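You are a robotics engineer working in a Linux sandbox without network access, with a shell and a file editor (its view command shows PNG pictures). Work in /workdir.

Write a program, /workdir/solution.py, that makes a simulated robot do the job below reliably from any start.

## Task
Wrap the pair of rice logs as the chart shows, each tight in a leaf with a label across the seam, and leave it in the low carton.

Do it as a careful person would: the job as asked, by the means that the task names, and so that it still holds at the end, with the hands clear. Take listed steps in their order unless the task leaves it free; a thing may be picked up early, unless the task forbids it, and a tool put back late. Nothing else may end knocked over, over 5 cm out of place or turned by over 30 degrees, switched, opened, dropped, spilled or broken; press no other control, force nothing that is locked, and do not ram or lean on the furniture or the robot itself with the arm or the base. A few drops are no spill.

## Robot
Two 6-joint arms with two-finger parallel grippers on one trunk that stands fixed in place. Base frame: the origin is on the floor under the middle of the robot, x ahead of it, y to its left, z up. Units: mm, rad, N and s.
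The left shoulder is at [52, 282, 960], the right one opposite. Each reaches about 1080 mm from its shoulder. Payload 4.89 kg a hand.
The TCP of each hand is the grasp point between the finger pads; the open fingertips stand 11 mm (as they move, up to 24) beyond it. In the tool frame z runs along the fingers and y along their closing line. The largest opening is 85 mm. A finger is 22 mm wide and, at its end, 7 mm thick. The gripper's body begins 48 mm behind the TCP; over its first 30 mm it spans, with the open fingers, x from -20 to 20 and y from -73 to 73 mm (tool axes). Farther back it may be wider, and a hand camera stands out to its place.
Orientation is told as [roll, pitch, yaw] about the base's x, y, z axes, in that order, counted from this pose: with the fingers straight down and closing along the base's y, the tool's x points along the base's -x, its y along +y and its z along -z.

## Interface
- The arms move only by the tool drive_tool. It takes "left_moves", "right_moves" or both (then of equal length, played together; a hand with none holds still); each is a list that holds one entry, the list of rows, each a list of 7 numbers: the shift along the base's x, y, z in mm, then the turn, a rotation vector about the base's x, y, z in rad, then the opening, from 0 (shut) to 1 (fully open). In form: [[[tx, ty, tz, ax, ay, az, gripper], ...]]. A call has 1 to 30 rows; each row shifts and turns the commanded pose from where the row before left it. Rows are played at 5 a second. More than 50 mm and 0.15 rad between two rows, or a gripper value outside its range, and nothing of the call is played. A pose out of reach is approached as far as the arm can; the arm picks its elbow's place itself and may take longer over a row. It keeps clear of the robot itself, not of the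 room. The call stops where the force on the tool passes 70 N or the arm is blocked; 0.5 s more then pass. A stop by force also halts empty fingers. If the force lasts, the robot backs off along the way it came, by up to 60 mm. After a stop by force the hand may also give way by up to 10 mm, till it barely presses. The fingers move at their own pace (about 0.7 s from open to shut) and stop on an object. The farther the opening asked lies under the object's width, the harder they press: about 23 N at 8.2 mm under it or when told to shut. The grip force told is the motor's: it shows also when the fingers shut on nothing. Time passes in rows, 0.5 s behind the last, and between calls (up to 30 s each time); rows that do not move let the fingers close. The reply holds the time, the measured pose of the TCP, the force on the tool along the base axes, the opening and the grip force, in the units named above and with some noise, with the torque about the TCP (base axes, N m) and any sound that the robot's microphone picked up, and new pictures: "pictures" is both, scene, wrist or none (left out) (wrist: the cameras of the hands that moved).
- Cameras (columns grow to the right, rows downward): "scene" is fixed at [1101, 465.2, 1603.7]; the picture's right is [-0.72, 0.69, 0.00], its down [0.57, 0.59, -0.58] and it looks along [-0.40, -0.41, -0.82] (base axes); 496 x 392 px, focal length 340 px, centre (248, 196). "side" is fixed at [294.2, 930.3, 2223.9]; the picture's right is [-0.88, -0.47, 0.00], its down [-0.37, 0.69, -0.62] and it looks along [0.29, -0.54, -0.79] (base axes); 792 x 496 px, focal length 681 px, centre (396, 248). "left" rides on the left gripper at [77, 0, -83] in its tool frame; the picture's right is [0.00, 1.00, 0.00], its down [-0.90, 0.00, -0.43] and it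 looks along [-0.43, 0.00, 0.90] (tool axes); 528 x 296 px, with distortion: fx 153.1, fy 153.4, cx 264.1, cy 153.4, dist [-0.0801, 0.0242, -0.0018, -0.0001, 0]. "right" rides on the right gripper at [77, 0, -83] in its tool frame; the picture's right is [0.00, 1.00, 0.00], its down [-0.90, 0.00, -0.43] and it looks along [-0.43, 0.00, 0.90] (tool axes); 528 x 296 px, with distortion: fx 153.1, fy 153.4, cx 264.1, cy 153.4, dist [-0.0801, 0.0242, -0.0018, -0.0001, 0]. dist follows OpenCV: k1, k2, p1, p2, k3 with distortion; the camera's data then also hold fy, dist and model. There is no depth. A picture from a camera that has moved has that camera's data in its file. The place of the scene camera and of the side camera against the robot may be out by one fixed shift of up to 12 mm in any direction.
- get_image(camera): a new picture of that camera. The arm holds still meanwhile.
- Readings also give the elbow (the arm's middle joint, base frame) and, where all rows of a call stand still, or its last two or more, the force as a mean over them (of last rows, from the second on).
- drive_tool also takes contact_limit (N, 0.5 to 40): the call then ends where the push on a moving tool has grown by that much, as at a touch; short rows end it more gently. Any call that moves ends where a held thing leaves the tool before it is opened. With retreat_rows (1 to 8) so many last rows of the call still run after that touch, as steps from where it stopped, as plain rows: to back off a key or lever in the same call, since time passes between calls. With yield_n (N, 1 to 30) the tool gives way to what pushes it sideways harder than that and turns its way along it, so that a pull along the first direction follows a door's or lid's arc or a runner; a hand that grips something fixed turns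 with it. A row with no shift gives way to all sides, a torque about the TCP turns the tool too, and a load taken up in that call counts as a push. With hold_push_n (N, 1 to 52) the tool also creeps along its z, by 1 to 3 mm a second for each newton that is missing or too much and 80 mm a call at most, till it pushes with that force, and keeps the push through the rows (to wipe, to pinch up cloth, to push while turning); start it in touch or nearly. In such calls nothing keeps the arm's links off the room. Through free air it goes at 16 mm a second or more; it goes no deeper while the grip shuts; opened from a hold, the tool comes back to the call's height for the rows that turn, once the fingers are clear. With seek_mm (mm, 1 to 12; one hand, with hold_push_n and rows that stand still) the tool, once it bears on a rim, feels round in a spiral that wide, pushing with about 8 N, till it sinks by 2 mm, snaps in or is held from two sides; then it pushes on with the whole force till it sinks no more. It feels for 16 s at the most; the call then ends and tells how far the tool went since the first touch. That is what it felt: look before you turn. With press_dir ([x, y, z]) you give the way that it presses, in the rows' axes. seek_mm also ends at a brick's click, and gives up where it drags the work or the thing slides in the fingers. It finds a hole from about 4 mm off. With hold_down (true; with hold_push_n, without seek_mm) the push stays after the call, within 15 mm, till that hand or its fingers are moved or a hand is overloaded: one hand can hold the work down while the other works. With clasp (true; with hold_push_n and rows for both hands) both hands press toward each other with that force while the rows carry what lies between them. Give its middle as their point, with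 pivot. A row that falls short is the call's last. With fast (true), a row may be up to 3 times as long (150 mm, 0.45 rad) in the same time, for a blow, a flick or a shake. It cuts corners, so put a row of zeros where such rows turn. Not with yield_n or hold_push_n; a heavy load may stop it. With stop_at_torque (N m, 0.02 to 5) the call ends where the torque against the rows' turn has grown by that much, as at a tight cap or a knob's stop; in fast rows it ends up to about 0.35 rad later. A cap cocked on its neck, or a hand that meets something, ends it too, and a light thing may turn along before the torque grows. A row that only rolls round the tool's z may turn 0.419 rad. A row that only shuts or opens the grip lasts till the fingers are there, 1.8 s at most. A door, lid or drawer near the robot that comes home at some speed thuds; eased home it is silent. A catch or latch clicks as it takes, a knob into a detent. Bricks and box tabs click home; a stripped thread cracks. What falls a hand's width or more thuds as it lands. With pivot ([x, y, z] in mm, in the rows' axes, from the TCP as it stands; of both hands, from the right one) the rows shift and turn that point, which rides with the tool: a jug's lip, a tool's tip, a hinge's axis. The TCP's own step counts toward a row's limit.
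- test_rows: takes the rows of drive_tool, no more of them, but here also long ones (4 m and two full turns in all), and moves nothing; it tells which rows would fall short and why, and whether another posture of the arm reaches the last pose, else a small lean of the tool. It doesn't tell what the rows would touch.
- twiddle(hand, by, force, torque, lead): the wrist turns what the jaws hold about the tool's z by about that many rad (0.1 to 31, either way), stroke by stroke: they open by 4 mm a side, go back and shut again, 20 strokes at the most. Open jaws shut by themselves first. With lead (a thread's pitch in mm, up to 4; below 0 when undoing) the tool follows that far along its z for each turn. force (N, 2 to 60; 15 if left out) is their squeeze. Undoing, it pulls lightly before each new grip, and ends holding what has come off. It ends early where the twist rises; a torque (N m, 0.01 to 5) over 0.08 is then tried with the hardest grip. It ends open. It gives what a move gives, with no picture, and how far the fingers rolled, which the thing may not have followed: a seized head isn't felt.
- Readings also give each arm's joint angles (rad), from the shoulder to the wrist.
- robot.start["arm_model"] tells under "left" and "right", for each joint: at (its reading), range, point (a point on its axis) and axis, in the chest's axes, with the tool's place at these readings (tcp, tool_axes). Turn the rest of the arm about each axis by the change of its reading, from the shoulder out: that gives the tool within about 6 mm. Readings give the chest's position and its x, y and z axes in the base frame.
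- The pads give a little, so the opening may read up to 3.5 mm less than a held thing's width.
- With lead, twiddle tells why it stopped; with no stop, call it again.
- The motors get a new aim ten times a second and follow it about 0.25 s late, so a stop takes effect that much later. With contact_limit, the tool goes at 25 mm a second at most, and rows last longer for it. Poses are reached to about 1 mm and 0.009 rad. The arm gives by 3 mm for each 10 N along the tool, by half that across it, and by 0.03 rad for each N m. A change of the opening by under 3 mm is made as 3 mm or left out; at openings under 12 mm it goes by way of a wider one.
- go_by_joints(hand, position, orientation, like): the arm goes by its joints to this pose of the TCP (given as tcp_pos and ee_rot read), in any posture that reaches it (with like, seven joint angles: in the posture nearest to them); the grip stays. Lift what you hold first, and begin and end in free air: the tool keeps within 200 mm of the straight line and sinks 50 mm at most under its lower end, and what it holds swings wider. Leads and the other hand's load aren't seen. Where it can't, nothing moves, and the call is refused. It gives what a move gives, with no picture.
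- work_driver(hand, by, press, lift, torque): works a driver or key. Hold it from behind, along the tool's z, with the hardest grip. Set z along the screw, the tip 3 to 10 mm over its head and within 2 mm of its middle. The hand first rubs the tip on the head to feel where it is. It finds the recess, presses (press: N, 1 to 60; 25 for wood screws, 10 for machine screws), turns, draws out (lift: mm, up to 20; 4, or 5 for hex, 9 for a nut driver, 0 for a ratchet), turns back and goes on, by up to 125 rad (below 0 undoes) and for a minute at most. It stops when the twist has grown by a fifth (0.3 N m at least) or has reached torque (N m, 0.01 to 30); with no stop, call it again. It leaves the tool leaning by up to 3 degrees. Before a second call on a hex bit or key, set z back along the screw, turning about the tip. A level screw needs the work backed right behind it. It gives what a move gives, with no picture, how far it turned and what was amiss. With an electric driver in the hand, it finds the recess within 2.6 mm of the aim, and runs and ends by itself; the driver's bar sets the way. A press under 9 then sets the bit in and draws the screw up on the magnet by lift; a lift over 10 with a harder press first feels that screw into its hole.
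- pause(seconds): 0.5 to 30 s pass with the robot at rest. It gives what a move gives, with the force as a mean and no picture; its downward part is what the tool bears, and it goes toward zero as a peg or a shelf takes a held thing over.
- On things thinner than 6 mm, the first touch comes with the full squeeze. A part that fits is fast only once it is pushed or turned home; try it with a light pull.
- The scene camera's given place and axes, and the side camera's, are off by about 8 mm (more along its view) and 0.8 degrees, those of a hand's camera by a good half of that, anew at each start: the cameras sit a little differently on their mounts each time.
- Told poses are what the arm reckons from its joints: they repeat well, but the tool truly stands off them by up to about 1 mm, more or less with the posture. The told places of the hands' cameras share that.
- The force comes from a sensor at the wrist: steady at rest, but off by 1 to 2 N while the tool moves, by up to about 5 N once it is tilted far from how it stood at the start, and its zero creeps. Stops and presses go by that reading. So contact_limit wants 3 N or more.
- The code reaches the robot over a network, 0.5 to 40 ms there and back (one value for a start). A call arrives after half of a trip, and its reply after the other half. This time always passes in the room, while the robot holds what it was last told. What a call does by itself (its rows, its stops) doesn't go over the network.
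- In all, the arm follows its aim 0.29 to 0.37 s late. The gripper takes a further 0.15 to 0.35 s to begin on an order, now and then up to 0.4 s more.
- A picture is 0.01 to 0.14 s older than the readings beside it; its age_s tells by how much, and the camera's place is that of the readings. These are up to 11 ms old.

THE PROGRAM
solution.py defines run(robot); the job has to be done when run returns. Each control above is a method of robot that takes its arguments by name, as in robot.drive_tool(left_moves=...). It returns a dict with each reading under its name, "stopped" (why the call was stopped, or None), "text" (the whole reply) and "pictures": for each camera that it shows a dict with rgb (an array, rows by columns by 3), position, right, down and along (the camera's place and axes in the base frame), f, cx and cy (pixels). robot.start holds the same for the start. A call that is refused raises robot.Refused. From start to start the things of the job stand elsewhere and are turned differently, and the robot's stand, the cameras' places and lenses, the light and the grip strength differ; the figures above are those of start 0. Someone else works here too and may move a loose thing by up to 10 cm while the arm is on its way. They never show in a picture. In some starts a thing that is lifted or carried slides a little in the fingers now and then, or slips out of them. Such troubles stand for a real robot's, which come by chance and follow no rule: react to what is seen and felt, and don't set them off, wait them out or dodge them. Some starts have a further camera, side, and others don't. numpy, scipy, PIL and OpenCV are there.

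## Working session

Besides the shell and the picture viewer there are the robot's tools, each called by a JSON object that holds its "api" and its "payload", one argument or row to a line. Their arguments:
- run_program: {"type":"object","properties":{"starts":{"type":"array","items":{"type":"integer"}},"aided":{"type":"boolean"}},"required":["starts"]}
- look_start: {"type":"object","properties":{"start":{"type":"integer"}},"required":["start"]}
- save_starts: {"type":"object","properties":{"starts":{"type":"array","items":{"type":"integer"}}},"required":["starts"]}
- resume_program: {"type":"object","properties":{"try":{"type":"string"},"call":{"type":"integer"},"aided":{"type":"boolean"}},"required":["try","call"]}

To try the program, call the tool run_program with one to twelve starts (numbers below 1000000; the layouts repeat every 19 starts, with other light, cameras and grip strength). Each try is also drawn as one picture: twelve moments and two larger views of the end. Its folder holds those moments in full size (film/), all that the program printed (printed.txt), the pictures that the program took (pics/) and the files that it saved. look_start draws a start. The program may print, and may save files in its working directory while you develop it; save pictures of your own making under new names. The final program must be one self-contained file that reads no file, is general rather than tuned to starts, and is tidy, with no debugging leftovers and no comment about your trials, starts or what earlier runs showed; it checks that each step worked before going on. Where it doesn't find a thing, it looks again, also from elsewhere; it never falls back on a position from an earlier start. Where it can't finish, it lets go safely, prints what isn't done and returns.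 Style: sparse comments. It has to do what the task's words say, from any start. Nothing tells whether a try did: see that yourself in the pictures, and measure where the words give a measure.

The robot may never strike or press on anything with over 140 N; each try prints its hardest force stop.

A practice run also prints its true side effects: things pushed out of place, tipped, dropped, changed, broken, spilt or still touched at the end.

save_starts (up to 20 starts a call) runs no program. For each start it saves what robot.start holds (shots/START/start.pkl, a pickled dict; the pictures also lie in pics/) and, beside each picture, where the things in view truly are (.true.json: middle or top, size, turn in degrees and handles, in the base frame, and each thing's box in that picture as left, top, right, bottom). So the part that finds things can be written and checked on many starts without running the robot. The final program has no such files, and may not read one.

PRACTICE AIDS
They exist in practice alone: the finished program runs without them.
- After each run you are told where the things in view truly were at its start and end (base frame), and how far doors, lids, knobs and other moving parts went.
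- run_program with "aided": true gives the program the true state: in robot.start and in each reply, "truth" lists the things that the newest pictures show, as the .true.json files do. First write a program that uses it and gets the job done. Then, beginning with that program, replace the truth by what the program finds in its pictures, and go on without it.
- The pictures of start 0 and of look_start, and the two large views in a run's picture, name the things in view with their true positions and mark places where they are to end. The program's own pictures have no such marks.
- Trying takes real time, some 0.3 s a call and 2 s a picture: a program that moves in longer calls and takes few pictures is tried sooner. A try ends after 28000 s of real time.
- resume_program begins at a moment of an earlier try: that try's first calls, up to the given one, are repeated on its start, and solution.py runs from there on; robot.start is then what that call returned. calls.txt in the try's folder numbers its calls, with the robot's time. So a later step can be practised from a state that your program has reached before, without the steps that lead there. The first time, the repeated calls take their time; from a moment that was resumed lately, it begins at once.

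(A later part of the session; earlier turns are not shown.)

{"api": "run_program", "payload": {
  "starts": [380,383,384,385,388,389,391,393,396,397,400,406]
}}

```text
start 380: the program crashed; ended at 239 s after 137 calls; force stops 0; side effects: none; picture: runs/059_start380/film.png
truly, at the start (base frame, mm): low carton top [732.0, -216.0, 744.0], turned -65.0 degrees; long banana leaf middle [794.0, 118.0, 765.0], its own corners [[879.0, 146.0, 765.0], [714.0, 159.0, 765.0], [709.0, 89.0, 765.0], [874.0, 77.0, 765.0]], 100% lying open; long banana leaf middle [785.0, -2.0, 765.0], its own corners [[870.0, 27.0, 765.0], [705.0, 39.0, 765.0], [700.0, -30.0, 765.0], [865.0, -43.0, 765.0]], 100% lying open; sticky rice log middle [785.0, 368.0, 760.0], turned 2.0 degrees; sticky rice log middle [855.0, 371.0, 760.0], turned 2.0 degrees; sticky label middle [892.0, -253.0, 834.0], its own corners [[871.0, -263.0, 858.0], [896.0, -276.0, 858.0], [913.0, -243.0, 809.0], [888.0, -230.0, 809.0]], 73% lying open; sticky label middle [941.0, -277.0, 834.0], its own corners [[920.0, -288.0, 858.0], [945.0, -300.0, 858.0], [961.0, -267.0, 809.0], [936.0, -254.0, 809.0]], 70% lying open; low carton middle [732.0, -216.0, 760.0], turned -65.0 degrees; small blue tray middle [820.0, 370.0, 745.0], turned -88.0 degrees; label holder middle [947.0, -204.0, 791.0], turned -27.0 degrees; wrapping board middle [817.0, 56.0, 752.0], turned -94.0 degrees
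truly, at the end (base frame, mm): low carton top [732.0, -216.0, 744.0], turned -65.0 degrees; long banana leaf middle [778.0, 90.0, 783.0], its own corners [[814.0, 79.0, 801.0], [809.0, 78.0, 766.0], [741.0, 92.0, 767.0], [746.0, 95.0, 804.0]], 27% lying open; long banana leaf middle [785.0, -2.0, 765.0], its own corners [[870.0, 27.0, 765.0], [705.0, 39.0, 765.0], [700.0, -31.0, 765.0], [865.0, -43.0, 765.0]], 100% lying open; sticky rice log middle [780.0, 94.0, 782.0], turned -100.0 degrees; sticky rice log middle [855.0, 371.0, 760.0], turned 2.0 degrees; sticky label middle [779.0, 94.0, 793.0], its own corners [[797.0, 112.0, 782.0], [769.0, 114.0, 781.0], [760.0, 78.0, 782.0], [787.0, 72.0, 780.0]], 75% lying open; sticky label middle [941.0, -277.0, 834.0], its own corners [[920.0, -288.0, 858.0], [945.0, -300.0, 858.0], [961.0, -267.0, 809.0], [936.0, -254.0, 809.0]], 70% lying open; wrapping board middle [817.0, 56.0, 752.0], turned -94.0 degrees; low carton middle [732.0, -216.0, 760.0], turned -65.0 degrees; label holder middle [947.0, -204.0, 791.0], turned -27.0 degrees; small blue tray middle [820.0, 370.0, 745.0], turned -88.0 degrees; wrapping chart middle [1075.0, 243.0, 873.0], turned -90.0 degrees
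Traceback (most recent call last):
  File "solution.py", line 1272, in run
    Job(robot).run()
    ~~~~~~~~~~~~~~^^
  File "solution.py", line 1260, in run
    self.make_roll(leaves_left)
    ~~~~~~~~~~~~~~^^^^^^^^^^^^^
  File "solution.py", line 1249, in make_roll
    return self.pack(self.wind(roll))
                     ~~~~~~~~~^^^^^^
  File "solution.py", line 1119, in wind
    ahead = label_turn(self.look(self.left, 'ahead'), roll)
                       ~~~~~~~~~^^^^^^^^^^^^^^^^^^^^
TypeError: Job.look() takes 2 positional arguments but 3 were given

start 383: the program crashed; ended at 247 s after 140 calls; force stops 0; side effects: none; picture: runs/059_start383/film.png
truly, at the start (base frame, mm): low carton top [723.0, -159.0, 744.0], turned -96.0 degrees; long banana leaf middle [810.0, 235.0, 765.0], its own corners [[897.0, 252.0, 765.0], [736.0, 286.0, 765.0], [722.0, 218.0, 765.0], [883.0, 184.0, 765.0]], 100% lying open; long banana leaf middle [785.0, 118.0, 765.0], its own corners [[873.0, 135.0, 765.0], [711.0, 169.0, 765.0], [697.0, 100.0, 765.0], [858.0, 66.0, 765.0]], 100% lying open; sticky rice log middle [831.0, 481.0, 760.0], turned -24.0 degrees; sticky rice log middle [895.0, 453.0, 760.0], turned -24.0 degrees; sticky label middle [938.0, -150.0, 834.0], its own corners [[922.0, -167.0, 858.0], [950.0, -170.0, 858.0], [954.0, -133.0, 809.0], [926.0, -130.0, 809.0]], 69% lying open; sticky label middle [992.0, -156.0, 834.0], its own corners [[976.0, -173.0, 858.0], [1003.0, -176.0, 858.0], [1008.0, -139.0, 809.0], [980.0, -136.0, 809.0]], 69% lying open; wrapping board middle [824.0, 171.0, 752.0], turned -102.0 degrees; low carton middle [723.0, -159.0, 760.0], turned -96.0 degrees; small blue tray middle [863.0, 467.0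, 745.0], turned -114.0 degrees
truly, at the end (base frame, mm): low carton top [723.0, -159.0, 744.0], turned -96.0 degrees; long banana leaf middle [795.0, 210.0, 784.0], its own corners [[830.0, 206.0, 804.0], [827.0, 195.0, 768.0], [758.0, 210.0, 768.0], [762.0, 221.0, 804.0]], 26% lying open; long banana leaf middle [785.0, 118.0, 765.0], its own corners [[873.0, 135.0, 765.0], [711.0, 169.0, 765.0], [697.0, 100.0, 765.0], [858.0, 66.0, 765.0]], 100% lying open; sticky rice log middle [795.0, 214.0, 782.0], turned -103.0 degrees; sticky rice log middle [895.0, 453.0, 760.0], turned -24.0 degrees; sticky label middle [796.0, 217.0, 793.0], its own corners [[813.0, 227.0, 775.0], [785.0, 233.0, 775.0], [777.0, 199.0, 788.0], [805.0, 193.0, 787.0]], 69% lying open; sticky label middle [992.0, -156.0, 834.0], its own corners [[976.0, -173.0, 858.0], [1003.0, -176.0, 858.0], [1008.0, -139.0, 809.0], [980.0, -136.0, 809.0]], 69% lying open; wrapping board middle [824.0, 171.0, 752.0], turned -102.0 degrees; label holder middle [973.0, -85.0, 791.0], turned -7.0 degrees; low carton middle [723.0, -159.0, 760.0], turned -96.0 degrees; small blue tray middle [863.0, 467.0, 745.0], turned -114.0 degrees; wrapping chart middle [1173.0, 229.0, 873.0], turned -99.0 degrees
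Traceback (most recent call last):
  File "solution.py", line 1272, in run
    Job(robot).run()
    ~~~~~~~~~~~~~~^^
  File "solution.py", line 1260, in run
    self.make_roll(leaves_left)
    ~~~~~~~~~~~~~~^^^^^^^^^^^^^
  File "solution.py", line 1249, in make_roll
    return self.pack(self.wind(roll))
                     ~~~~~~~~~^^^^^^
  File "solution.py", line 1119, in wind
    ahead = label_turn(self.look(self.left, 'ahead'), roll)
                       ~~~~~~~~~^^^^^^^^^^^^^^^^^^^^
TypeError: Job.look() takes 2 positional arguments but 3 were given

start 384: the program crashed; ended at 299 s after 172 calls; force stops 0; side effects: none; picture: runs/059_start384/film.png
truly, at the start (base frame, mm): low carton top [740.0, -290.0, 744.0], turned -78.0 degrees; long banana leaf middle [806.0, 42.0, 765.0], its own corners [[893.0, 63.0, 765.0], [731.0, 91.0, 765.0], [719.0, 22.0, 765.0], [882.0, -6.0, 765.0]], 100% lying open; long banana leaf middle [786.0, -76.0, 765.0], its own corners [[873.0, -55.0, 765.0], [711.0, -28.0, 765.0], [699.0, -97.0, 765.0], [862.0, -124.0, 765.0]], 100% lying open; sticky rice log middle [825.0, 235.0, 760.0], turned 5.0 degrees; sticky rice log middle [895.0, 241.0, 760.0], turned 5.0 degrees; sticky label middle [939.0, -348.0, 834.0], its own corners [[924.0, -366.0, 858.0], [952.0, -367.0, 858.0], [955.0, -330.0, 809.0], [927.0, -328.0, 809.0]], 70% lying open; sticky label middle [993.0, -351.0, 834.0], its own corners [[978.0, -369.0, 858.0], [1006.0, -371.0, 858.0], [1008.0, -334.0, 809.0], [980.0, -332.0, 809.0]], 70% lying open; low carton middle [740.0, -290.0, 760.0], turned -78.0 degrees
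truly, at the end (base frame, mm): low carton top [740.0, -290.0, 744.0], turned -78.0 degrees; long banana leaf middle [787.0, 18.0, 786.0], its own corners [[821.0, -2.0, 808.0], [808.0, -10.0, 778.0], [747.0, 24.0, 778.0], [764.0, 37.0, 801.0]], 29% lying open; long banana leaf middle [786.0, -76.0, 765.0], its own corners [[873.0, -55.0, 765.0], [711.0, -28.0, 765.0], [699.0, -97.0, 765.0], [862.0, -124.0, 765.0]], 100% lying open; sticky rice log middle [791.0, 20.0, 782.0], turned -115.0 degrees; sticky rice log middle [895.0, 241.0, 760.0], turned 5.0 degrees; sticky label middle [790.0, 26.0, 793.0], its own corners [[814.0, 28.0, 776.0], [788.0, 39.0, 770.0], [764.0, 15.0, 794.0], [788.0, 0.0, 794.0]], 71% lying open; sticky label middle [993.0, -351.0, 834.0], its own corners [[978.0, -369.0, 858.0], [1006.0, -371.0, 858.0], [1008.0, -334.0, 809.0], [980.0, -332.0, 809.0]], 70% lying open; wrapping board middle [823.0, -22.0, 752.0], turned -100.0 degrees; low carton middle [740.0, -290.0, 760.0], turned -78.0 degrees; small blue tray middle [860.0, 238.0, 745.0], turned -85.0 degrees; label holder middle [971.0, -281.0, 791.0], turned -4.0 degrees
A stroke failed: the left hand missed its grip
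Traceback (most recent call last):
  File "solution.py", line 1272, in run
    Job(robot).run()
    ~~~~~~~~~~~~~~^^
  File "solution.py", line 1260, in run
    self.make_roll(leaves_left)
    ~~~~~~~~~~~~~~^^^^^^^^^^^^^
  File "solution.py", line 1249, in make_roll
    return self.pack(self.wind(roll))
                     ~~~~~~~~~^^^^^^
  File "solution.py", line 1119, in wind
    ahead = label_turn(self.look(self.left, 'ahead'), roll)
                       ~~~~~~~~~^^^^^^^^^^^^^^^^^^^^
TypeError: Job.look() takes 2 positional arguments but 3 were given

start 385: the program crashed; ended at 242 s after 139 calls; force stops 0; side effects: none; picture: runs/059_start385/film.png
truly, at the start (base frame, mm): low carton top [744.0, -313.0, 744.0], turned -70.0 degrees; long banana leaf middle [830.0, 77.0, 765.0], its own corners [[914.0, 106.0, 765.0], [750.0, 118.0, 765.0], [745.0, 48.0, 765.0], [909.0, 36.0, 765.0]], 100% lying open; long banana leaf middle [821.0, -43.0, 765.0], its own corners [[906.0, -14.0, 765.0], [741.0, -2.0, 765.0], [736.0, -72.0, 765.0], [901.0, -84.0, 765.0]], 100% lying open; sticky rice log middle [801.0, 337.0, 760.0], turned -34.0 degrees; sticky rice log middle [859.0, 298.0, 760.0], turned -34.0 degrees; sticky label middle [889.0, -353.0, 834.0], its own corners [[870.0, -367.0, 858.0], [896.0, -376.0, 858.0], [908.0, -340.0, 809.0], [882.0, -331.0, 809.0]], 71% lying open; sticky label middle [940.0, -370.0, 834.0], its own corners [[921.0, -384.0, 858.0], [947.0, -393.0, 858.0], [959.0, -358.0, 809.0], [933.0, -349.0, 809.0]], 71% lying open; low carton middle [744.0, -313.0, 760.0], turned -70.0 degrees; label holder middle [936.0, -297.0, 791.0], turned -19.0 degrees; small blue tray middle [830.0, 317.0, 745.0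], turned -124.0 degrees
truly, at the end (base frame, mm): low carton top [744.0, -313.0, 744.0], turned -70.0 degrees; long banana leaf middle [811.0, 51.0, 784.0], its own corners [[847.0, 39.0, 803.0], [838.0, 32.0, 767.0], [773.0, 57.0, 768.0], [783.0, 68.0, 802.0]], 27% lying open; long banana leaf middle [821.0, -43.0, 765.0], its own corners [[906.0, -14.0, 765.0], [741.0, -2.0, 765.0], [736.0, -72.0, 765.0], [901.0, -84.0, 765.0]], 100% lying open; sticky rice log middle [816.0, 53.0, 783.0], turned -112.0 degrees; sticky rice log middle [859.0, 298.0, 760.0], turned -34.0 degrees; sticky label middle [813.0, 56.0, 793.0], its own corners [[832.0, 66.0, 780.0], [806.0, 76.0, 779.0], [792.0, 42.0, 784.0], [818.0, 31.0, 784.0]], 73% lying open; sticky label middle [940.0, -370.0, 834.0], its own corners [[921.0, -384.0, 858.0], [947.0, -393.0, 858.0], [959.0, -358.0, 809.0], [933.0, -349.0, 809.0]], 71% lying open; wrapping board middle [853.0, 15.0, 752.0], turned -94.0 degrees; low carton middle [744.0, -313.0, 760.0], turned -70.0 degrees; small blue tray middle [830.0, 318.0, 745.0], turned -124.0 degrees; label holder middle [936.0, -297.0, 791.0], turned -19.0 degrees; wrapping chart middle [1093.0, 228.0, 873.0], turned -84.0 degrees
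Traceback (most recent call last):
  File "solution.py", line 1272, in run
    Job(robot).run()
    ~~~~~~~~~~~~~~^^
  File "solution.py", line 1260, in run
    self.make_roll(leaves_left)
    ~~~~~~~~~~~~~~^^^^^^^^^^^^^
  File "solution.py", line 1249, in make_roll
    return self.pack(self.wind(roll))
                     ~~~~~~~~~^^^^^^
  File "solution.py", line 1119, in wind
    ahead = label_turn(self.look(self.left, 'ahead'), roll)
                       ~~~~~~~~~^^^^^^^^^^^^^^^^^^^^
TypeError: Job.look() takes 2 positional arguments but 3 were given

start 388: the program crashed; ended at 234 s after 137 calls; force stops 0; side effects: none; picture: runs/059_start388/film.png
truly, at the start (base frame, mm): low carton top [773.0, -292.0, 744.0], turned -54.0 degrees; long banana leaf middle [814.0, 79.0, 765.0], its own corners [[902.0, 97.0, 765.0], [740.0, 129.0, 765.0], [727.0, 60.0, 765.0], [889.0, 29.0, 765.0]], 100% lying open; long banana leaf middle [792.0, -39.0, 765.0], its own corners [[879.0, -20.0, 765.0], [717.0, 11.0, 765.0], [704.0, -58.0, 765.0], [866.0, -89.0, 765.0]], 100% lying open; sticky rice log middle [793.0, 325.0, 760.0], turned -21.0 degrees; sticky rice log middle [858.0, 301.0, 760.0], turned -21.0 degrees; sticky label middle [1023.0, -250.0, 834.0], its own corners [[1001.0, -260.0, 858.0], [1026.0, -273.0, 858.0], [1044.0, -240.0, 809.0], [1019.0, -227.0, 809.0]], 71% lying open; sticky label middle [1070.0, -275.0, 834.0], its own corners [[1049.0, -285.0, 858.0], [1074.0, -298.0, 858.0], [1091.0, -265.0, 809.0], [1067.0, -252.0, 809.0]], 74% lying open; low carton middle [773.0, -292.0, 760.0], turned -54.0 degrees; small blue tray middle [825.0, 313.0, 745.0], turned -111.0 degrees; wrapping board middle [830.0, 15.0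, 752.0], turned -101.0 degrees
truly, at the end (base frame, mm): low carton top [773.0, -292.0, 744.0], turned -54.0 degrees; long banana leaf middle [793.0, 52.0, 783.0], its own corners [[828.0, 36.0, 802.0], [821.0, 39.0, 766.0], [754.0, 61.0, 768.0], [763.0, 62.0, 805.0]], 27% lying open; long banana leaf middle [792.0, -39.0, 765.0], its own corners [[879.0, -20.0, 765.0], [717.0, 11.0, 765.0], [704.0, -58.0, 765.0], [866.0, -89.0, 765.0]], 100% lying open; sticky rice log middle [794.0, 56.0, 782.0], turned -109.0 degrees; sticky rice log middle [858.0, 301.0, 760.0], turned -21.0 degrees; sticky label middle [793.0, 56.0, 793.0], its own corners [[815.0, 70.0, 782.0], [788.0, 78.0, 780.0], [772.0, 44.0, 783.0], [798.0, 34.0, 781.0]], 74% lying open; sticky label middle [1070.0, -275.0, 834.0], its own corners [[1049.0, -285.0, 858.0], [1074.0, -298.0, 858.0], [1091.0, -265.0, 809.0], [1067.0, -252.0, 809.0]], 74% lying open; wrapping board middle [830.0, 15.0, 752.0], turned -101.0 degrees; low carton middle [773.0, -292.0, 760.0], turned -54.0 degrees; small blue tray middle [825.0, 313.0, 745.0], turned -111.0 degrees; wrapping chart middle [1105.0, 166.0, 873.0], turned -81.0 degrees; label holder middle [1078.0, -202.0, 791.0], turned -28.0 degrees
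Traceback (most recent call last):
  File "solution.py", line 1272, in run
    Job(robot).run()
    ~~~~~~~~~~~~~~^^
  File "solution.py", line 1260, in run
    self.make_roll(leaves_left)
    ~~~~~~~~~~~~~~^^^^^^^^^^^^^
  File "solution.py", line 1249, in make_roll
    return self.pack(self.wind(roll))
                     ~~~~~~~~~^^^^^^
  File "solution.py", line 1119, in wind
    ahead = label_turn(self.look(self.left, 'ahead'), roll)
                       ~~~~~~~~~^^^^^^^^^^^^^^^^^^^^
TypeError: Job.look() takes 2 positional arguments but 3 were given

start 389: the program crashed; ended at 281 s after 160 calls; force stops 0; side effects: none; picture: runs/059_start389/film.png
truly, at the start (base frame, mm): low carton top [753.0, -65.0, 744.0], turned -101.0 degrees; long banana leaf middle [848.0, 261.0, 765.0], its own corners [[935.0, 280.0, 765.0], [773.0, 310.0, 765.0], [760.0, 242.0, 765.0], [922.0, 211.0, 765.0]], 100% lying open; long banana leaf middle [825.0, 143.0, 765.0], its own corners [[913.0, 162.0, 765.0], [751.0, 192.0, 765.0], [738.0, 124.0, 765.0], [900.0, 93.0, 765.0]], 100% lying open; sticky rice log middle [745.0, 469.0, 760.0], turned -14.0 degrees; sticky rice log middle [813.0, 452.0, 760.0], turned -14.0 degrees; sticky label middle [903.0, -121.0, 834.0], its own corners [[881.0, -130.0, 858.0], [906.0, -144.0, 858.0], [924.0, -112.0, 809.0], [900.0, -98.0, 809.0]], 71% lying open; sticky label middle [950.0, -148.0, 834.0], its own corners [[928.0, -157.0, 858.0], [952.0, -171.0, 858.0], [971.0, -139.0, 809.0], [947.0, -125.0, 809.0]], 71% lying open; small blue tray middle [779.0, 460.0, 745.0], turned -104.0 degrees; low carton middle [753.0, -65.0, 760.0], turned -101.0 degrees; wrapping board middle [864.0, 197.0, 752.0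], turned -101.0 degrees; label holder middle [961.0, -75.0, 791.0], turned -30.0 degrees
truly, at the end (base frame, mm): low carton top [753.0, -65.0, 744.0], turned -101.0 degrees; long banana leaf middle [864.0, 226.0, 782.0], its own corners [[899.0, 209.0, 798.0], [897.0, 224.0, 766.0], [829.0, 236.0, 765.0], [831.0, 224.0, 801.0]], 26% lying open; long banana leaf middle [825.0, 143.0, 765.0], its own corners [[913.0, 162.0, 765.0], [751.0, 192.0, 765.0], [738.0, 124.0, 765.0], [900.0, 93.0, 765.0]], 100% lying open; sticky rice log middle [867.0, 229.0, 783.0], turned -100.0 degrees; sticky rice log middle [813.0, 452.0, 760.0], turned -14.0 degrees; sticky label middle [865.0, 227.0, 794.0], its own corners [[884.0, 246.0, 787.0], [856.0, 252.0, 786.0], [847.0, 214.0, 779.0], [874.0, 209.0, 778.0]], 73% lying open; sticky label middle [950.0, -148.0, 834.0], its own corners [[928.0, -157.0, 858.0], [952.0, -171.0, 858.0], [971.0, -139.0, 809.0], [947.0, -125.0, 809.0]], 71% lying open; wrapping board middle [864.0, 197.0, 752.0], turned -101.0 degrees; low carton middle [753.0, -65.0, 760.0], turned -101.0 degrees; label holder middle [961.0, -75.0, 791.0], turned -30.0 degrees; small blue tray middle [779.0, 460.0, 745.0], turned -104.0 degrees; wrapping chart middle [1099.0, 396.0, 873.0], turned -92.0 degrees
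A stroke failed: stopped in row 7 (left hand): the force on the tool changed by as much as was asked; the commanded pose now lies on the row's line, as far along as the tool got
Traceback (most recent call last):
  File "solution.py", line 1272, in run
    Job(robot).run()
    ~~~~~~~~~~~~~~^^
  File "solution.py", line 1260, in run
    self.make_roll(leaves_left)
    ~~~~~~~~~~~~~~^^^^^^^^^^^^^
  File "solution.py", line 1249, in make_roll
    return self.pack(self.wind(roll))
                     ~~~~~~~~~^^^^^^
  File "solution.py", line 1119, in wind
    ahead = label_turn(self.look(self.left, 'ahead'), roll)
                       ~~~~~~~~~^^^^^^^^^^^^^^^^^^^^
TypeError: Job.look() takes 2 positional arguments but 3 were given

start 391: the program crashed; ended at 282 s after 165 calls; force stops 0; side effects: none; picture: runs/059_start391/film.png
truly, at the start (base frame, mm): low carton top [787.0, -223.0, 744.0], turned -104.0 degrees; long banana leaf middle [810.0, 190.0, 765.0], its own corners [[899.0, 205.0, 765.0], [738.0, 242.0, 765.0], [722.0, 174.0, 765.0], [883.0, 137.0, 765.0]], 100% lying open; long banana leaf middle [784.0, 73.0, 765.0], its own corners [[872.0, 88.0, 765.0], [711.0, 125.0, 765.0], [696.0, 57.0, 765.0], [856.0, 20.0, 765.0]], 100% lying open; sticky rice log middle [747.0, 406.0, 760.0], turned -12.0 degrees; sticky rice log middle [816.0, 392.0, 760.0], turned -12.0 degrees; sticky label middle [962.0, -196.0, 834.0], its own corners [[942.0, -208.0, 858.0], [968.0, -219.0, 858.0], [982.0, -184.0, 809.0], [956.0, -174.0, 809.0]], 71% lying open; sticky label middle [1012.0, -217.0, 834.0], its own corners [[992.0, -229.0, 858.0], [1018.0, -240.0, 858.0], [1032.0, -205.0, 809.0], [1006.0, -195.0, 809.0]], 71% lying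 open; low carton middle [787.0, -223.0, 760.0], turned -104.0 degrees; small blue tray middle [782.0, 399.0, 745.0], turned -102.0 degrees; wrapping board middle [824.0, 125.0, 752.0], turned -103.0 degrees
truly, at the end (base frame, mm): low carton top [787.0, -223.0, 744.0], turned -104.0 degrees; long banana leaf middle [795.0, 166.0, 784.0], its own corners [[831.0, 158.0, 805.0], [826.0, 155.0, 766.0], [757.0, 169.0, 767.0], [763.0, 175.0, 804.0]], 26% lying open; long banana leaf middle [784.0, 73.0, 765.0], its own corners [[872.0, 88.0, 765.0], [711.0, 125.0, 765.0], [696.0, 57.0, 765.0], [856.0, 20.0, 765.0]], 100% lying open; sticky rice log middle [796.0, 170.0, 782.0], turned -103.0 degrees; sticky rice log middle [816.0, 392.0, 760.0], turned -12.0 degrees; sticky label middle [796.0, 172.0, 793.0], its own corners [[814.0, 185.0, 779.0], [787.0, 192.0, 778.0], [777.0, 154.0, 786.0], [804.0, 150.0, 785.0]], 70% lying open; sticky label middle [1012.0, -217.0, 834.0], its own corners [[992.0, -229.0, 858.0], [1018.0, -240.0, 858.0], [1032.0, -205.0, 809.0], [1006.0, -195.0, 809.0]], 71% lying open; wrapping board middle [824.0, 125.0, 752.0], turned -103.0 degrees; small blue tray middle [782.0, 399.0, 745.0], turned -102.0 degrees; wrapping chart middle [1106.0, 176.0, 873.0], turned -95.0 degrees; low carton middle [787.0, -223.0, 760.0], turned -104.0 degrees; label holder middle [1014.0, -143.0, 791.0], turned -23.0 degrees
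Trying again: the fold is slack, or the log has turned in it
Traceback (most recent call last):
  File "solution.py", line 1272, in run
    Job(robot).run()
    ~~~~~~~~~~~~~~^^
  File "solution.py", line 1260, in run
    self.make_roll(leaves_left)
    ~~~~~~~~~~~~~~^^^^^^^^^^^^^
  File "solution.py", line 1249, in make_roll
    return self.pack(self.wind(roll))
                     ~~~~~~~~~^^^^^^
  File "solution.py", line 1119, in wind
    ahead = label_turn(self.look(self.left, 'ahead'), roll)
                       ~~~~~~~~~^^^^^^^^^^^^^^^^^^^^
TypeError: Job.look() takes 2 positional arguments but 3 were given

start 393: the program crashed; ended at 266 s after 154 calls; force stops 0; side effects: none; picture: runs/059_start393/film.png
truly, at the start (base frame, mm): low carton top [808.0, -331.0, 744.0], turned -81.0 degrees; long banana leaf middle [781.0, 51.0, 765.0], its own corners [[861.0, 92.0, 765.0], [696.0, 80.0, 765.0], [701.0, 11.0, 765.0], [866.0, 22.0, 765.0]], 100% lying open; long banana leaf middle [790.0, -68.0, 765.0], its own corners [[869.0, -27.0, 765.0], [705.0, -39.0, 765.0], [710.0, -109.0, 765.0], [874.0, -97.0, 765.0]], 100% lying open; sticky rice log middle [735.0, 311.0, 760.0], turned -20.0 degrees; sticky rice log middle [801.0, 287.0, 760.0], turned -20.0 degrees; sticky label middle [1013.0, -251.0, 834.0], its own corners [[992.0, -261.0, 858.0], [1017.0, -275.0, 858.0], [1034.0, -242.0, 809.0], [1010.0, -229.0, 809.0]], 70% lying open; sticky label middle [1061.0, -277.0, 834.0], its own corners [[1039.0, -287.0, 858.0], [1064.0, -301.0, 858.0], [1082.0, -268.0, 809.0], [1057.0, -255.0, 809.0]], 70% lying open; small blue tray middle [768.0, 299.0, 745.0], turned -110.0 degrees; low carton middle [808.0, -331.0, 760.0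], turned -81.0 degrees; wrapping board middle [813.0, -6.0, 752.0], turned -86.0 degrees
truly, at the end (base frame, mm): low carton top [808.0, -331.0, 744.0], turned -81.0 degrees; long banana leaf middle [778.0, 24.0, 785.0], its own corners [[812.0, 5.0, 803.0], [794.0, -3.0, 770.0], [739.0, 37.0, 777.0], [756.0, 47.0, 802.0]], 28% lying open; long banana leaf middle [790.0, -68.0, 765.0], its own corners [[869.0, -28.0, 765.0], [705.0, -39.0, 765.0], [710.0, -109.0, 765.0], [874.0, -97.0, 765.0]], 100% lying open; sticky rice log middle [781.0, 28.0, 782.0], turned -125.0 degrees; sticky rice log middle [801.0, 288.0, 760.0], turned -20.0 degrees; sticky label middle [781.0, 30.0, 794.0], its own corners [[803.0, 35.0, 779.0], [780.0, 51.0, 778.0], [755.0, 20.0, 788.0], [778.0, 4.0, 786.0]], 74% lying open; sticky label middle [1061.0, -277.0, 834.0], its own corners [[1039.0, -287.0, 858.0], [1064.0, -301.0, 858.0], [1082.0, -268.0, 809.0], [1057.0, -255.0, 809.0]], 70% lying open; wrapping board middle [813.0, -6.0, 752.0], turned -86.0 degrees; low carton middle [808.0, -331.0, 760.0], turned -81.0 degrees; small blue tray middle [768.0, 300.0, 745.0], turned -110.0 degrees; wrapping chart middle [1078.0, 166.0, 873.0], turned -106.0 degrees; label holder middle [1070.0, -205.0, 791.0], turned -29.0 degrees
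Traceback (most recent call last):
  File "solution.py", line 1272, in run
    Job(robot).run()
    ~~~~~~~~~~~~~~^^
  File "solution.py", line 1260, in run
    self.make_roll(leaves_left)
    ~~~~~~~~~~~~~~^^^^^^^^^^^^^
  File "solution.py", line 1249, in make_roll
    return self.pack(self.wind(roll))
                     ~~~~~~~~~^^^^^^
  File "solution.py", line 1119, in wind
    ahead = label_turn(self.look(self.left, 'ahead'), roll)
                       ~~~~~~~~~^^^^^^^^^^^^^^^^^^^^
TypeError: Job.look() takes 2 positional arguments but 3 were given

start 396: the program crashed; ended at 241 s after 144 calls; force stops 0; side effects: wr rice broken; picture: runs/059_start396/film.png
truly, at the start (base frame, mm): low carton top [786.0, -337.0, 744.0], turned -80.0 degrees; long banana leaf middle [816.0, 67.0, 765.0], its own corners [[893.0, 112.0, 765.0], [730.0, 92.0, 765.0], [738.0, 23.0, 765.0], [902.0, 43.0, 765.0]], 100% lying open; long banana leaf middle [831.0, -52.0, 765.0], its own corners [[908.0, -7.0, 765.0], [744.0, -27.0, 765.0], [753.0, -97.0, 765.0], [917.0, -76.0, 765.0]], 100% lying open; sticky rice log middle [845.0, 281.0, 760.0], turned 3.0 degrees; sticky rice log middle [915.0, 285.0, 760.0], turned 3.0 degrees; sticky label middle [933.0, -334.0, 834.0], its own corners [[919.0, -352.0, 858.0], [947.0, -353.0, 858.0], [947.0, -315.0, 809.0], [919.0, -315.0, 809.0]], 71% lying open; sticky label middle [987.0, -334.0, 834.0], its own corners [[973.0, -353.0, 858.0], [1001.0, -353.0, 858.0], [1001.0, -315.0, 809.0], [973.0, -315.0, 809.0]], 71% lying open; low carton middle [786.0, -337.0, 760.0], turned -80.0 degrees; small blue tray middle [880.0, 283.0, 745.0], turned -87.0 degrees; wrapping board middle [851.0, 11.0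, 752.0], turned -83.0 degrees; label holder middle [960.0, -265.0, 791.0], turned 0.0 degrees
truly, at the end (base frame, mm): low carton top [786.0, -337.0, 744.0], turned -80.0 degrees; long banana leaf middle [805.0, 38.0, 785.0], its own corners [[842.0, 22.0, 804.0], [828.0, 19.0, 766.0], [766.0, 50.0, 770.0], [783.0, 59.0, 804.0]], 27% lying open; long banana leaf middle [831.0, -52.0, 765.0], its own corners [[908.0, -7.0, 765.0], [744.0, -27.0, 765.0], [753.0, -97.0, 765.0], [917.0, -76.0, 765.0]], 100% lying open; sticky rice log middle [808.0, 41.0, 783.0], turned -117.0 degrees; sticky rice log middle [915.0, 285.0, 760.0], turned 3.0 degrees; sticky label middle [806.0, 44.0, 794.0], its own corners [[828.0, 51.0, 780.0], [803.0, 63.0, 778.0], [782.0, 34.0, 787.0], [806.0, 21.0, 784.0]], 70% lying open; sticky label middle [987.0, -334.0, 834.0], its own corners [[973.0, -353.0, 858.0], [1001.0, -353.0, 858.0], [1001.0, -315.0, 809.0], [973.0, -315.0, 809.0]], 71% lying open; wrapping board middle [851.0, 11.0, 752.0], turned -83.0 degrees; low carton middle [786.0, -337.0, 760.0], turned -80.0 degrees; small blue tray middle [880.0, 283.0, 745.0], turned -87.0 degrees; label holder middle [960.0, -265.0, 791.0], turned 0.0 degrees; wrapping chart middle [1171.0, 37.0, 873.0], turned -90.0 degrees
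Traceback (most recent call last):
  File "solution.py", line 1272, in run
    Job(robot).run()
    ~~~~~~~~~~~~~~^^
  File "solution.py", line 1260, in run
    self.make_roll(leaves_left)
    ~~~~~~~~~~~~~~^^^^^^^^^^^^^
  File "solution.py", line 1249, in make_roll
    return self.pack(self.wind(roll))
                     ~~~~~~~~~^^^^^^
  File "solution.py", line 1119, in wind
    ahead = label_turn(self.look(self.left, 'ahead'), roll)
                       ~~~~~~~~~^^^^^^^^^^^^^^^^^^^^
TypeError: Job.look() takes 2 positional arguments but 3 were given

start 397: the program crashed; ended at 245 s after 140 calls; force stops 0; side effects: none; picture: runs/059_start397/film.png
truly, at the start (base frame, mm): low carton top [806.0, -210.0, 744.0], turned -85.0 degrees; long banana leaf middle [795.0, 139.0, 765.0], its own corners [[877.0, 176.0, 765.0], [712.0, 173.0, 765.0], [713.0, 103.0, 765.0], [878.0, 106.0, 765.0]], 100% lying open; long banana leaf middle [797.0, 20.0, 765.0], its own corners [[879.0, 56.0, 765.0], [714.0, 53.0, 765.0], [716.0, -17.0, 765.0], [881.0, -14.0, 765.0]], 100% lying open; sticky rice log middle [850.0, 381.0, 760.0], turned -2.0 degrees; sticky rice log middle [920.0, 379.0, 760.0], turned -2.0 degrees; sticky label middle [994.0, -167.0, 834.0], its own corners [[972.0, -174.0, 858.0], [994.0, -191.0, 858.0], [1016.0, -161.0, 809.0], [994.0, -144.0, 809.0]], 72% lying open; sticky label middle [1037.0, -199.0, 834.0], its own corners [[1015.0, -206.0, 858.0], [1037.0, -223.0, 858.0], [1060.0, -193.0, 809.0], [1037.0, -176.0, 809.0]], 72% lying open; low carton middle [806.0, -210.0, 760.0], turned -85.0 degrees
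truly, at the end (base frame, mm): low carton top [806.0, -210.0, 744.0], turned -85.0 degrees; long banana leaf middle [779.0, 113.0, 785.0], its own corners [[819.0, 109.0, 804.0], [807.0, 95.0, 770.0], [739.0, 107.0, 772.0], [751.0, 125.0, 804.0]], 28% lying open; long banana leaf middle [797.0, 19.0, 765.0], its own corners [[879.0, 56.0, 765.0], [714.0, 53.0, 765.0], [716.0, -17.0, 765.0], [881.0, -14.0, 765.0]], 100% lying open; sticky rice log middle [781.0, 116.0, 782.0], turned -98.0 degrees; sticky rice log middle [920.0, 379.0, 760.0], turned -2.0 degrees; sticky label middle [779.0, 121.0, 794.0], its own corners [[798.0, 133.0, 777.0], [771.0, 135.0, 774.0], [760.0, 102.0, 791.0], [787.0, 97.0, 789.0]], 67% lying open; sticky label middle [1037.0, -199.0, 834.0], its own corners [[1015.0, -206.0, 858.0], [1037.0, -223.0, 858.0], [1060.0, -193.0, 809.0], [1037.0, -176.0, 809.0]], 72% lying open; wrapping board middle [824.0, 80.0, 752.0], turned -89.0 degrees; low carton middle [806.0, -210.0, 760.0], turned -85.0 degrees; label holder middle [1057.0, -129.0, 791.0], turned -37.0 degrees; small blue tray middle [885.0, 381.0, 745.0], turned -92.0 degrees
Traceback (most recent call last):
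  File "solution.py", line 1272, in run
    Job(robot).run()
    ~~~~~~~~~~~~~~^^
  File "solution.py", line 1260, in run
    self.make_roll(leaves_left)
    ~~~~~~~~~~~~~~^^^^^^^^^^^^^
  File "solution.py", line 1249, in make_roll
    return self.pack(self.wind(roll))
                     ~~~~~~~~~^^^^^^
  File "solution.py", line 1119, in wind
    ahead = label_turn(self.look(self.left, 'ahead'), roll)
                       ~~~~~~~~~^^^^^^^^^^^^^^^^^^^^
TypeError: Job.look() takes 2 positional arguments but 3 were given

start 400: the program crashed; ended at 259 s after 143 calls; force stops 0; side effects: none; picture: runs/059_start400/film.png
truly, at the start (base frame, mm): low carton top [727.0, -326.0, 744.0], turned -90.0 degrees; long banana leaf middle [846.0, -6.0, 765.0], its own corners [[932.0, 20.0, 765.0], [768.0, 38.0, 765.0], [760.0, -32.0, 765.0], [924.0, -50.0, 765.0]], 100% lying open; long banana leaf middle [833.0, -125.0, 765.0], its own corners [[919.0, -100.0, 765.0], [755.0, -82.0, 765.0], [747.0, -151.0, 765.0], [911.0, -169.0, 765.0]], 100% lying open; sticky rice log middle [768.0, 198.0, 760.0], turned -8.0 degrees; sticky rice log middle [837.0, 188.0, 760.0], turned -8.0 degrees; sticky label middle [908.0, -401.0, 834.0], its own corners [[887.0, -412.0, 858.0], [913.0, -424.0, 858.0], [928.0, -390.0, 809.0], [903.0, -378.0, 809.0]], 70% lying open; sticky label middle [957.0, -423.0, 834.0], its own corners [[936.0, -435.0, 858.0], [961.0, -447.0, 858.0], [977.0, -413.0, 809.0], [952.0, -401.0, 809.0]], 69% lying open; low carton middle [727.0, -326.0, 760.0], turned -90.0 degrees
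truly, at the end (base frame, mm): low carton top [727.0, -326.0, 744.0], turned -90.0 degrees; long banana leaf middle [825.0, -32.0, 783.0], its own corners [[858.0, -53.0, 802.0], [853.0, -48.0, 766.0], [789.0, -19.0, 766.0], [797.0, -19.0, 804.0]], 27% lying open; long banana leaf middle [833.0, -125.0, 765.0], its own corners [[919.0, -100.0, 765.0], [755.0, -82.0, 765.0], [747.0, -151.0, 765.0], [911.0, -169.0, 765.0]], 100% lying open; sticky rice log middle [827.0, -28.0, 782.0], turned -115.0 degrees; sticky rice log middle [837.0, 188.0, 760.0], turned -8.0 degrees; sticky label middle [825.0, -28.0, 793.0], its own corners [[847.0, -17.0, 782.0], [822.0, -5.0, 781.0], [802.0, -39.0, 783.0], [827.0, -51.0, 782.0]], 75% lying open; sticky label middle [957.0, -423.0, 834.0], its own corners [[936.0, -435.0, 858.0], [961.0, -447.0, 858.0], [977.0, -413.0, 809.0], [952.0, -401.0, 809.0]], 69% lying open; wrapping board middle [867.0, -69.0, 752.0], turned -96.0 degrees; low carton middle [727.0, -326.0, 760.0], turned -90.0 degrees; small blue tray middle [803.0, 193.0, 745.0], turned -98.0 degrees; label holder middle [961.0, -350.0, 791.0], turned -25.0 degrees; wrapping chart middle [1187.0, -59.0, 873.0], turned -94.0 degrees
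Traceback (most recent call last):
  File "solution.py", line 1272, in run
    Job(robot).run()
    ~~~~~~~~~~~~~~^^
  File "solution.py", line 1260, in run
    self.make_roll(leaves_left)
    ~~~~~~~~~~~~~~^^^^^^^^^^^^^
  File "solution.py", line 1249, in make_roll
    return self.pack(self.wind(roll))
                     ~~~~~~~~~^^^^^^
  File "solution.py", line 1119, in wind
    ahead = label_turn(self.look(self.left, 'ahead'), roll)
                       ~~~~~~~~~^^^^^^^^^^^^^^^^^^^^
TypeError: Job.look() takes 2 positional arguments but 3 were given

start 406: the program crashed; ended at 253 s after 142 calls; force stops 0; side effects: none; picture: runs/059_start406/film.png
truly, at the start (base frame, mm): low carton top [764.0, -217.0, 744.0], turned -103.0 degrees; long banana leaf middle [805.0, 191.0, 765.0], its own corners [[892.0, 215.0, 765.0], [728.0, 237.0, 765.0], [719.0, 167.0, 765.0], [883.0, 146.0, 765.0]], 100% lying open; long banana leaf middle [790.0, 72.0, 765.0], its own corners [[876.0, 96.0, 765.0], [713.0, 118.0, 765.0], [703.0, 48.0, 765.0], [867.0, 27.0, 765.0]], 100% lying open; sticky rice log middle [735.0, 380.0, 760.0], turned 18.0 degrees; sticky rice log middle [802.0, 402.0, 760.0], turned 18.0 degrees; sticky label middle [891.0, -197.0, 834.0], its own corners [[868.0, -202.0, 858.0], [888.0, -221.0, 858.0], [913.0, -193.0, 809.0], [893.0, -174.0, 809.0]], 71% lying open; sticky label middle [931.0, -234.0, 834.0], its own corners [[908.0, -238.0, 858.0], [928.0, -257.0, 858.0], [953.0, -229.0, 809.0], [933.0, -211.0, 809.0]], 73% lying open; small blue tray middle [769.0, 391.0, 745.0], turned -72.0 degrees; wrapping board middle [825.0, 128.0, 752.0], turned -97.0 degrees; low carton middle [764.0, -217.0, 760.0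], turned -103.0 degrees
truly, at the end (base frame, mm): low carton top [764.0, -217.0, 744.0], turned -103.0 degrees; long banana leaf middle [801.0, 164.0, 784.0], its own corners [[839.0, 159.0, 803.0], [831.0, 153.0, 766.0], [762.0, 162.0, 768.0], [771.0, 173.0, 804.0]], 26% lying open; long banana leaf middle [790.0, 72.0, 765.0], its own corners [[876.0, 96.0, 765.0], [713.0, 118.0, 765.0], [703.0, 48.0, 765.0], [867.0, 27.0, 765.0]], 100% lying open; sticky rice log middle [802.0, 168.0, 782.0], turned -97.0 degrees; sticky rice log middle [802.0, 402.0, 760.0], turned 18.0 degrees; sticky label middle [800.0, 168.0, 793.0], its own corners [[819.0, 185.0, 782.0], [791.0, 187.0, 781.0], [782.0, 151.0, 783.0], [810.0, 147.0, 781.0]], 73% lying open; sticky label middle [931.0, -234.0, 834.0], its own corners [[908.0, -238.0, 858.0], [928.0, -257.0, 858.0], [953.0, -229.0, 809.0], [933.0, -211.0, 809.0]], 73% lying open; wrapping board middle [825.0, 128.0, 752.0], turned -97.0 degrees; small blue tray middle [769.0, 391.0, 745.0], turned -72.0 degrees; label holder middle [957.0, -165.0, 791.0], turned -42.0 degrees; low carton middle [764.0, -217.0, 760.0], turned -103.0 degrees; wrapping chart middle [1076.0, 281.0, 873.0], turned -83.0 degrees
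Traceback (most recent call last):
  File "solution.py", line 1272, in run
    Job(robot).run()
    ~~~~~~~~~~~~~~^^
  File "solution.py", line 1260, in run
    self.make_roll(leaves_left)
    ~~~~~~~~~~~~~~^^^^^^^^^^^^^
  File "solution.py", line 1249, in make_roll
    return self.pack(self.wind(roll))
                     ~~~~~~~~~^^^^^^
  File "solution.py", line 1119, in wind
    ahead = label_turn(self.look(self.left, 'ahead'), roll)
                       ~~~~~~~~~^^^^^^^^^^^^^^^^^^^^
TypeError: Job.look() takes 2 positional arguments but 3 were given
```

```bash
cd /workdir && cat dev/final.py && cat dev/mk.sh && cat dev/dry2.py && wc -l dev/core.py dev/vis.py dev/job.py solution.py
```

```text
import re
s = ''.join(open(f'dev/{n}.py').read() for n in ('core', 'vis', 'job'))
s = s.replace("    def note(self, tag, arm=None, lane=None):\n        pass\n\n", '')
s = re.sub(r"\n *self\.note\(.*", '', s)
s = re.sub(r"; self\.note\(.*", '', s)
s = re.sub(r"\n *spot_\w+\.fit = .*", '', s)
s = s.replace("def look(self, arm, tag=''):", "def look(self, arm):")
s = re.sub(r"self\.look\((\w+), (?:'\w+'|name)\)", r"self.look(\1)", s)
s = s.rstrip('\n') + "\n\n\ndef run(robot):\n    Job(robot).run()\n"
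assert 'note' not in s and '.fit ' not in s
open('solution.py', 'w').write(s)
#!/bin/bash
cd /workdir; cat dev/core.py dev/vis.py dev/job.py dev/dbg.py ${1:-dev/dev.py} > solution.py
# kinematic dry run with the finders replaced by the truth
import sys, pickle, numpy as np
sys.path.insert(0, 'dev')
from lay import things
ns = {}
for f in ('core', 'vis', 'job', 'kin'): exec(open(f'dev/{f}.py').read(), ns)
globals().update({k: v for k, v in ns.items() if not k.startswith('__')})
np.set_printoptions(precision=1, suppress=True, linewidth=200)
class Fake:
    class Refused(Exception): pass
    def __init__(s, n):
        s.start = pickle.load(open(f'shots/{n}/start.pkl', 'rb'))
        s.k = {a: Kin(s.start, a) for a in ('left', 'right')}
        s.q = {a: s.k[a].q0.copy() for a in s.k}
        s.p = {a: np.array(s.start[a + '_tcp_pos'], float) for a in s.k}
        s.R = {a: Rot.from_euler('xyz', s.start[a + '_ee_rot']).as_matrix() @ TOOL_DOWN for a in s.k}
        s.w = {a: 85 for a in s.k}; s.t = 0; s.n = 0; s.arm = {a: Arm(s, a) for a in s.k}; s.worst = (99,); s.close = (999,)
    def reply(s):
        r = dict(s.start); r['stopped'] = None; r['t'] = s.t
        for a in s.k: r[a + '_tcp_pos'] = s.p[a]; r[a + '_ee_rot'] = Rot.from_matrix(s.R[a] @ TOOL_DOWN).as_euler('xyz')
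        for a in s.k: r[a + '_gripper_width'] = s.w[a] + 1; r[a + '_gripper_force'] = 5
        return r
    def get_image(s, camera): return s.reply()
    def drive_tool(s, **kw):
        import inspect
        where = [f.function for f in inspect.stack(0)[3:6]]
        s.n += 1
        for a in s.k:
            for row in kw.get(a + '_moves', [[]])[0]:
                assert np.linalg.norm(row[:3]) <= 50 and np.linalg.norm(row[3:6]) <= 0.15 and 0 <= row[6] <= 1
                s.w[a] = row[6] * 85; s.p[a] = s.p[a] + row[:3]; s.R[a] = Rot.from_rotvec(row[3:6]).as_matrix() @ s.R[a]; s.t += 0.2
                sp = s.arm[a].spare((s.p[a], s.R[a])); roll = s.arm[a].roll_of(s.p[a], s.R[a])
                s.worst = min(s.worst, (round(sp), a, where))
                if abs(roll) > 170: print('ROLL', a, where, roll)
                seg = lambda n: s.p[n] - np.linspace(0, 300, 11)[:, None] * s.R[n][:, 2]
                s.close = min(s.close, (round(np.linalg.norm(seg('left')[2:, None] - seg('right')[2:], axis=2).min()), a, where))
        s.t += 0.5
        return s.reply()
def go(n):
    T = things(n); get = lambda s: [t for t in T if s in t['name'] and 'centre' in t]
    uniq = lambda L: [t for i, t in enumerate(L) if all(np.linalg.norm(np.array(t['centre']) - u['centre']) > 5 for u in L[:i])]
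    lv = [Frame(t['centre'], heading(np.array(t['own_corners'])[[0, 3]].sum(0) - np.array(t['own_corners'])[[1, 2]].sum(0))) for t in sorted(uniq(get('leaf')), key=lambda t: -t['centre'][1])]
    logs = [Frame((*t['centre'][:2], 744), t['yaw']) for t in uniq(get('log'))]
    k = np.array([t['own_corners'] for t in uniq(get('sticky label'))]); across = k[1].mean(0) - k[0].mean(0); across *= np.sign(across[0])
    holder = Frame((*k[:, :2].mean((0, 1))[:2], 740), heading(across) + 90)
    c = get('carton')[0]
    fake = Fake(n); job = ns['Job'](fake)
    st = dict(strokes=0)
    def sl(shot, frame, a, b):
        if a == (-70, 70): return []
        return list(logs[len(job.packed):]) if frame.o[2] < 750 else [frame.moved(ns['LOG_ON_LEAF'])]
    def sh(*a): return holder, list(LABEL_PLACES[len(job.packed):])
    def sb(shot, guess): return guess
    sh.fit = (0, 0); sb.fit = 0
    out = []
    stroke = job.stroke
    def counted(*a, **k): st['strokes'] += 1; return stroke(*a, **k)
    job.stroke = counted
    job.look = lambda *a: None
    ns.update(spot_leaves=lambda s, *a: lv[len(job.packed):], align=lambda s, f, *a, **k: (f, 1), spot_logs=sl, spot_carton=lambda *a: Frame((*c['centre'][:2], 740), c['yaw']),
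              spot_blue=lambda s: holder, spot_holder=sh, spot_roll=lambda s, g, *a: g, spot_board=sb, supported=lambda s, b, t: t, spot_label=lambda s, g: g, arch_of=lambda *a: 1,
              tail_of=lambda *a: 55 if __import__('sys')._getframe(1).f_code.co_name == 'fold' else (41, 24, 17, 17, 17, 17)[st['strokes'] % 6], label_turn=lambda *a: 180 if st['strokes'] % 6 else 0,
              print=lambda *a, **k: out.append(a))
    job.note = lambda tag, *a: out.append((tag,)) if tag.split()[0] in ('spare',) else None
    job.run()
    print(n, 't%.0f' % fake.t, fake.n, fake.worst, fake.close, '\n    ', *[' '.join(map(str, o)) + ';' for o in out])
for n in (map(int, sys.argv[1:]) if sys.argv[1:] else range(19)): go(n)
   262 dev/core.py
   414 dev/vis.py
   612 dev/job.py
  1272 solution.py
  2560 total
```

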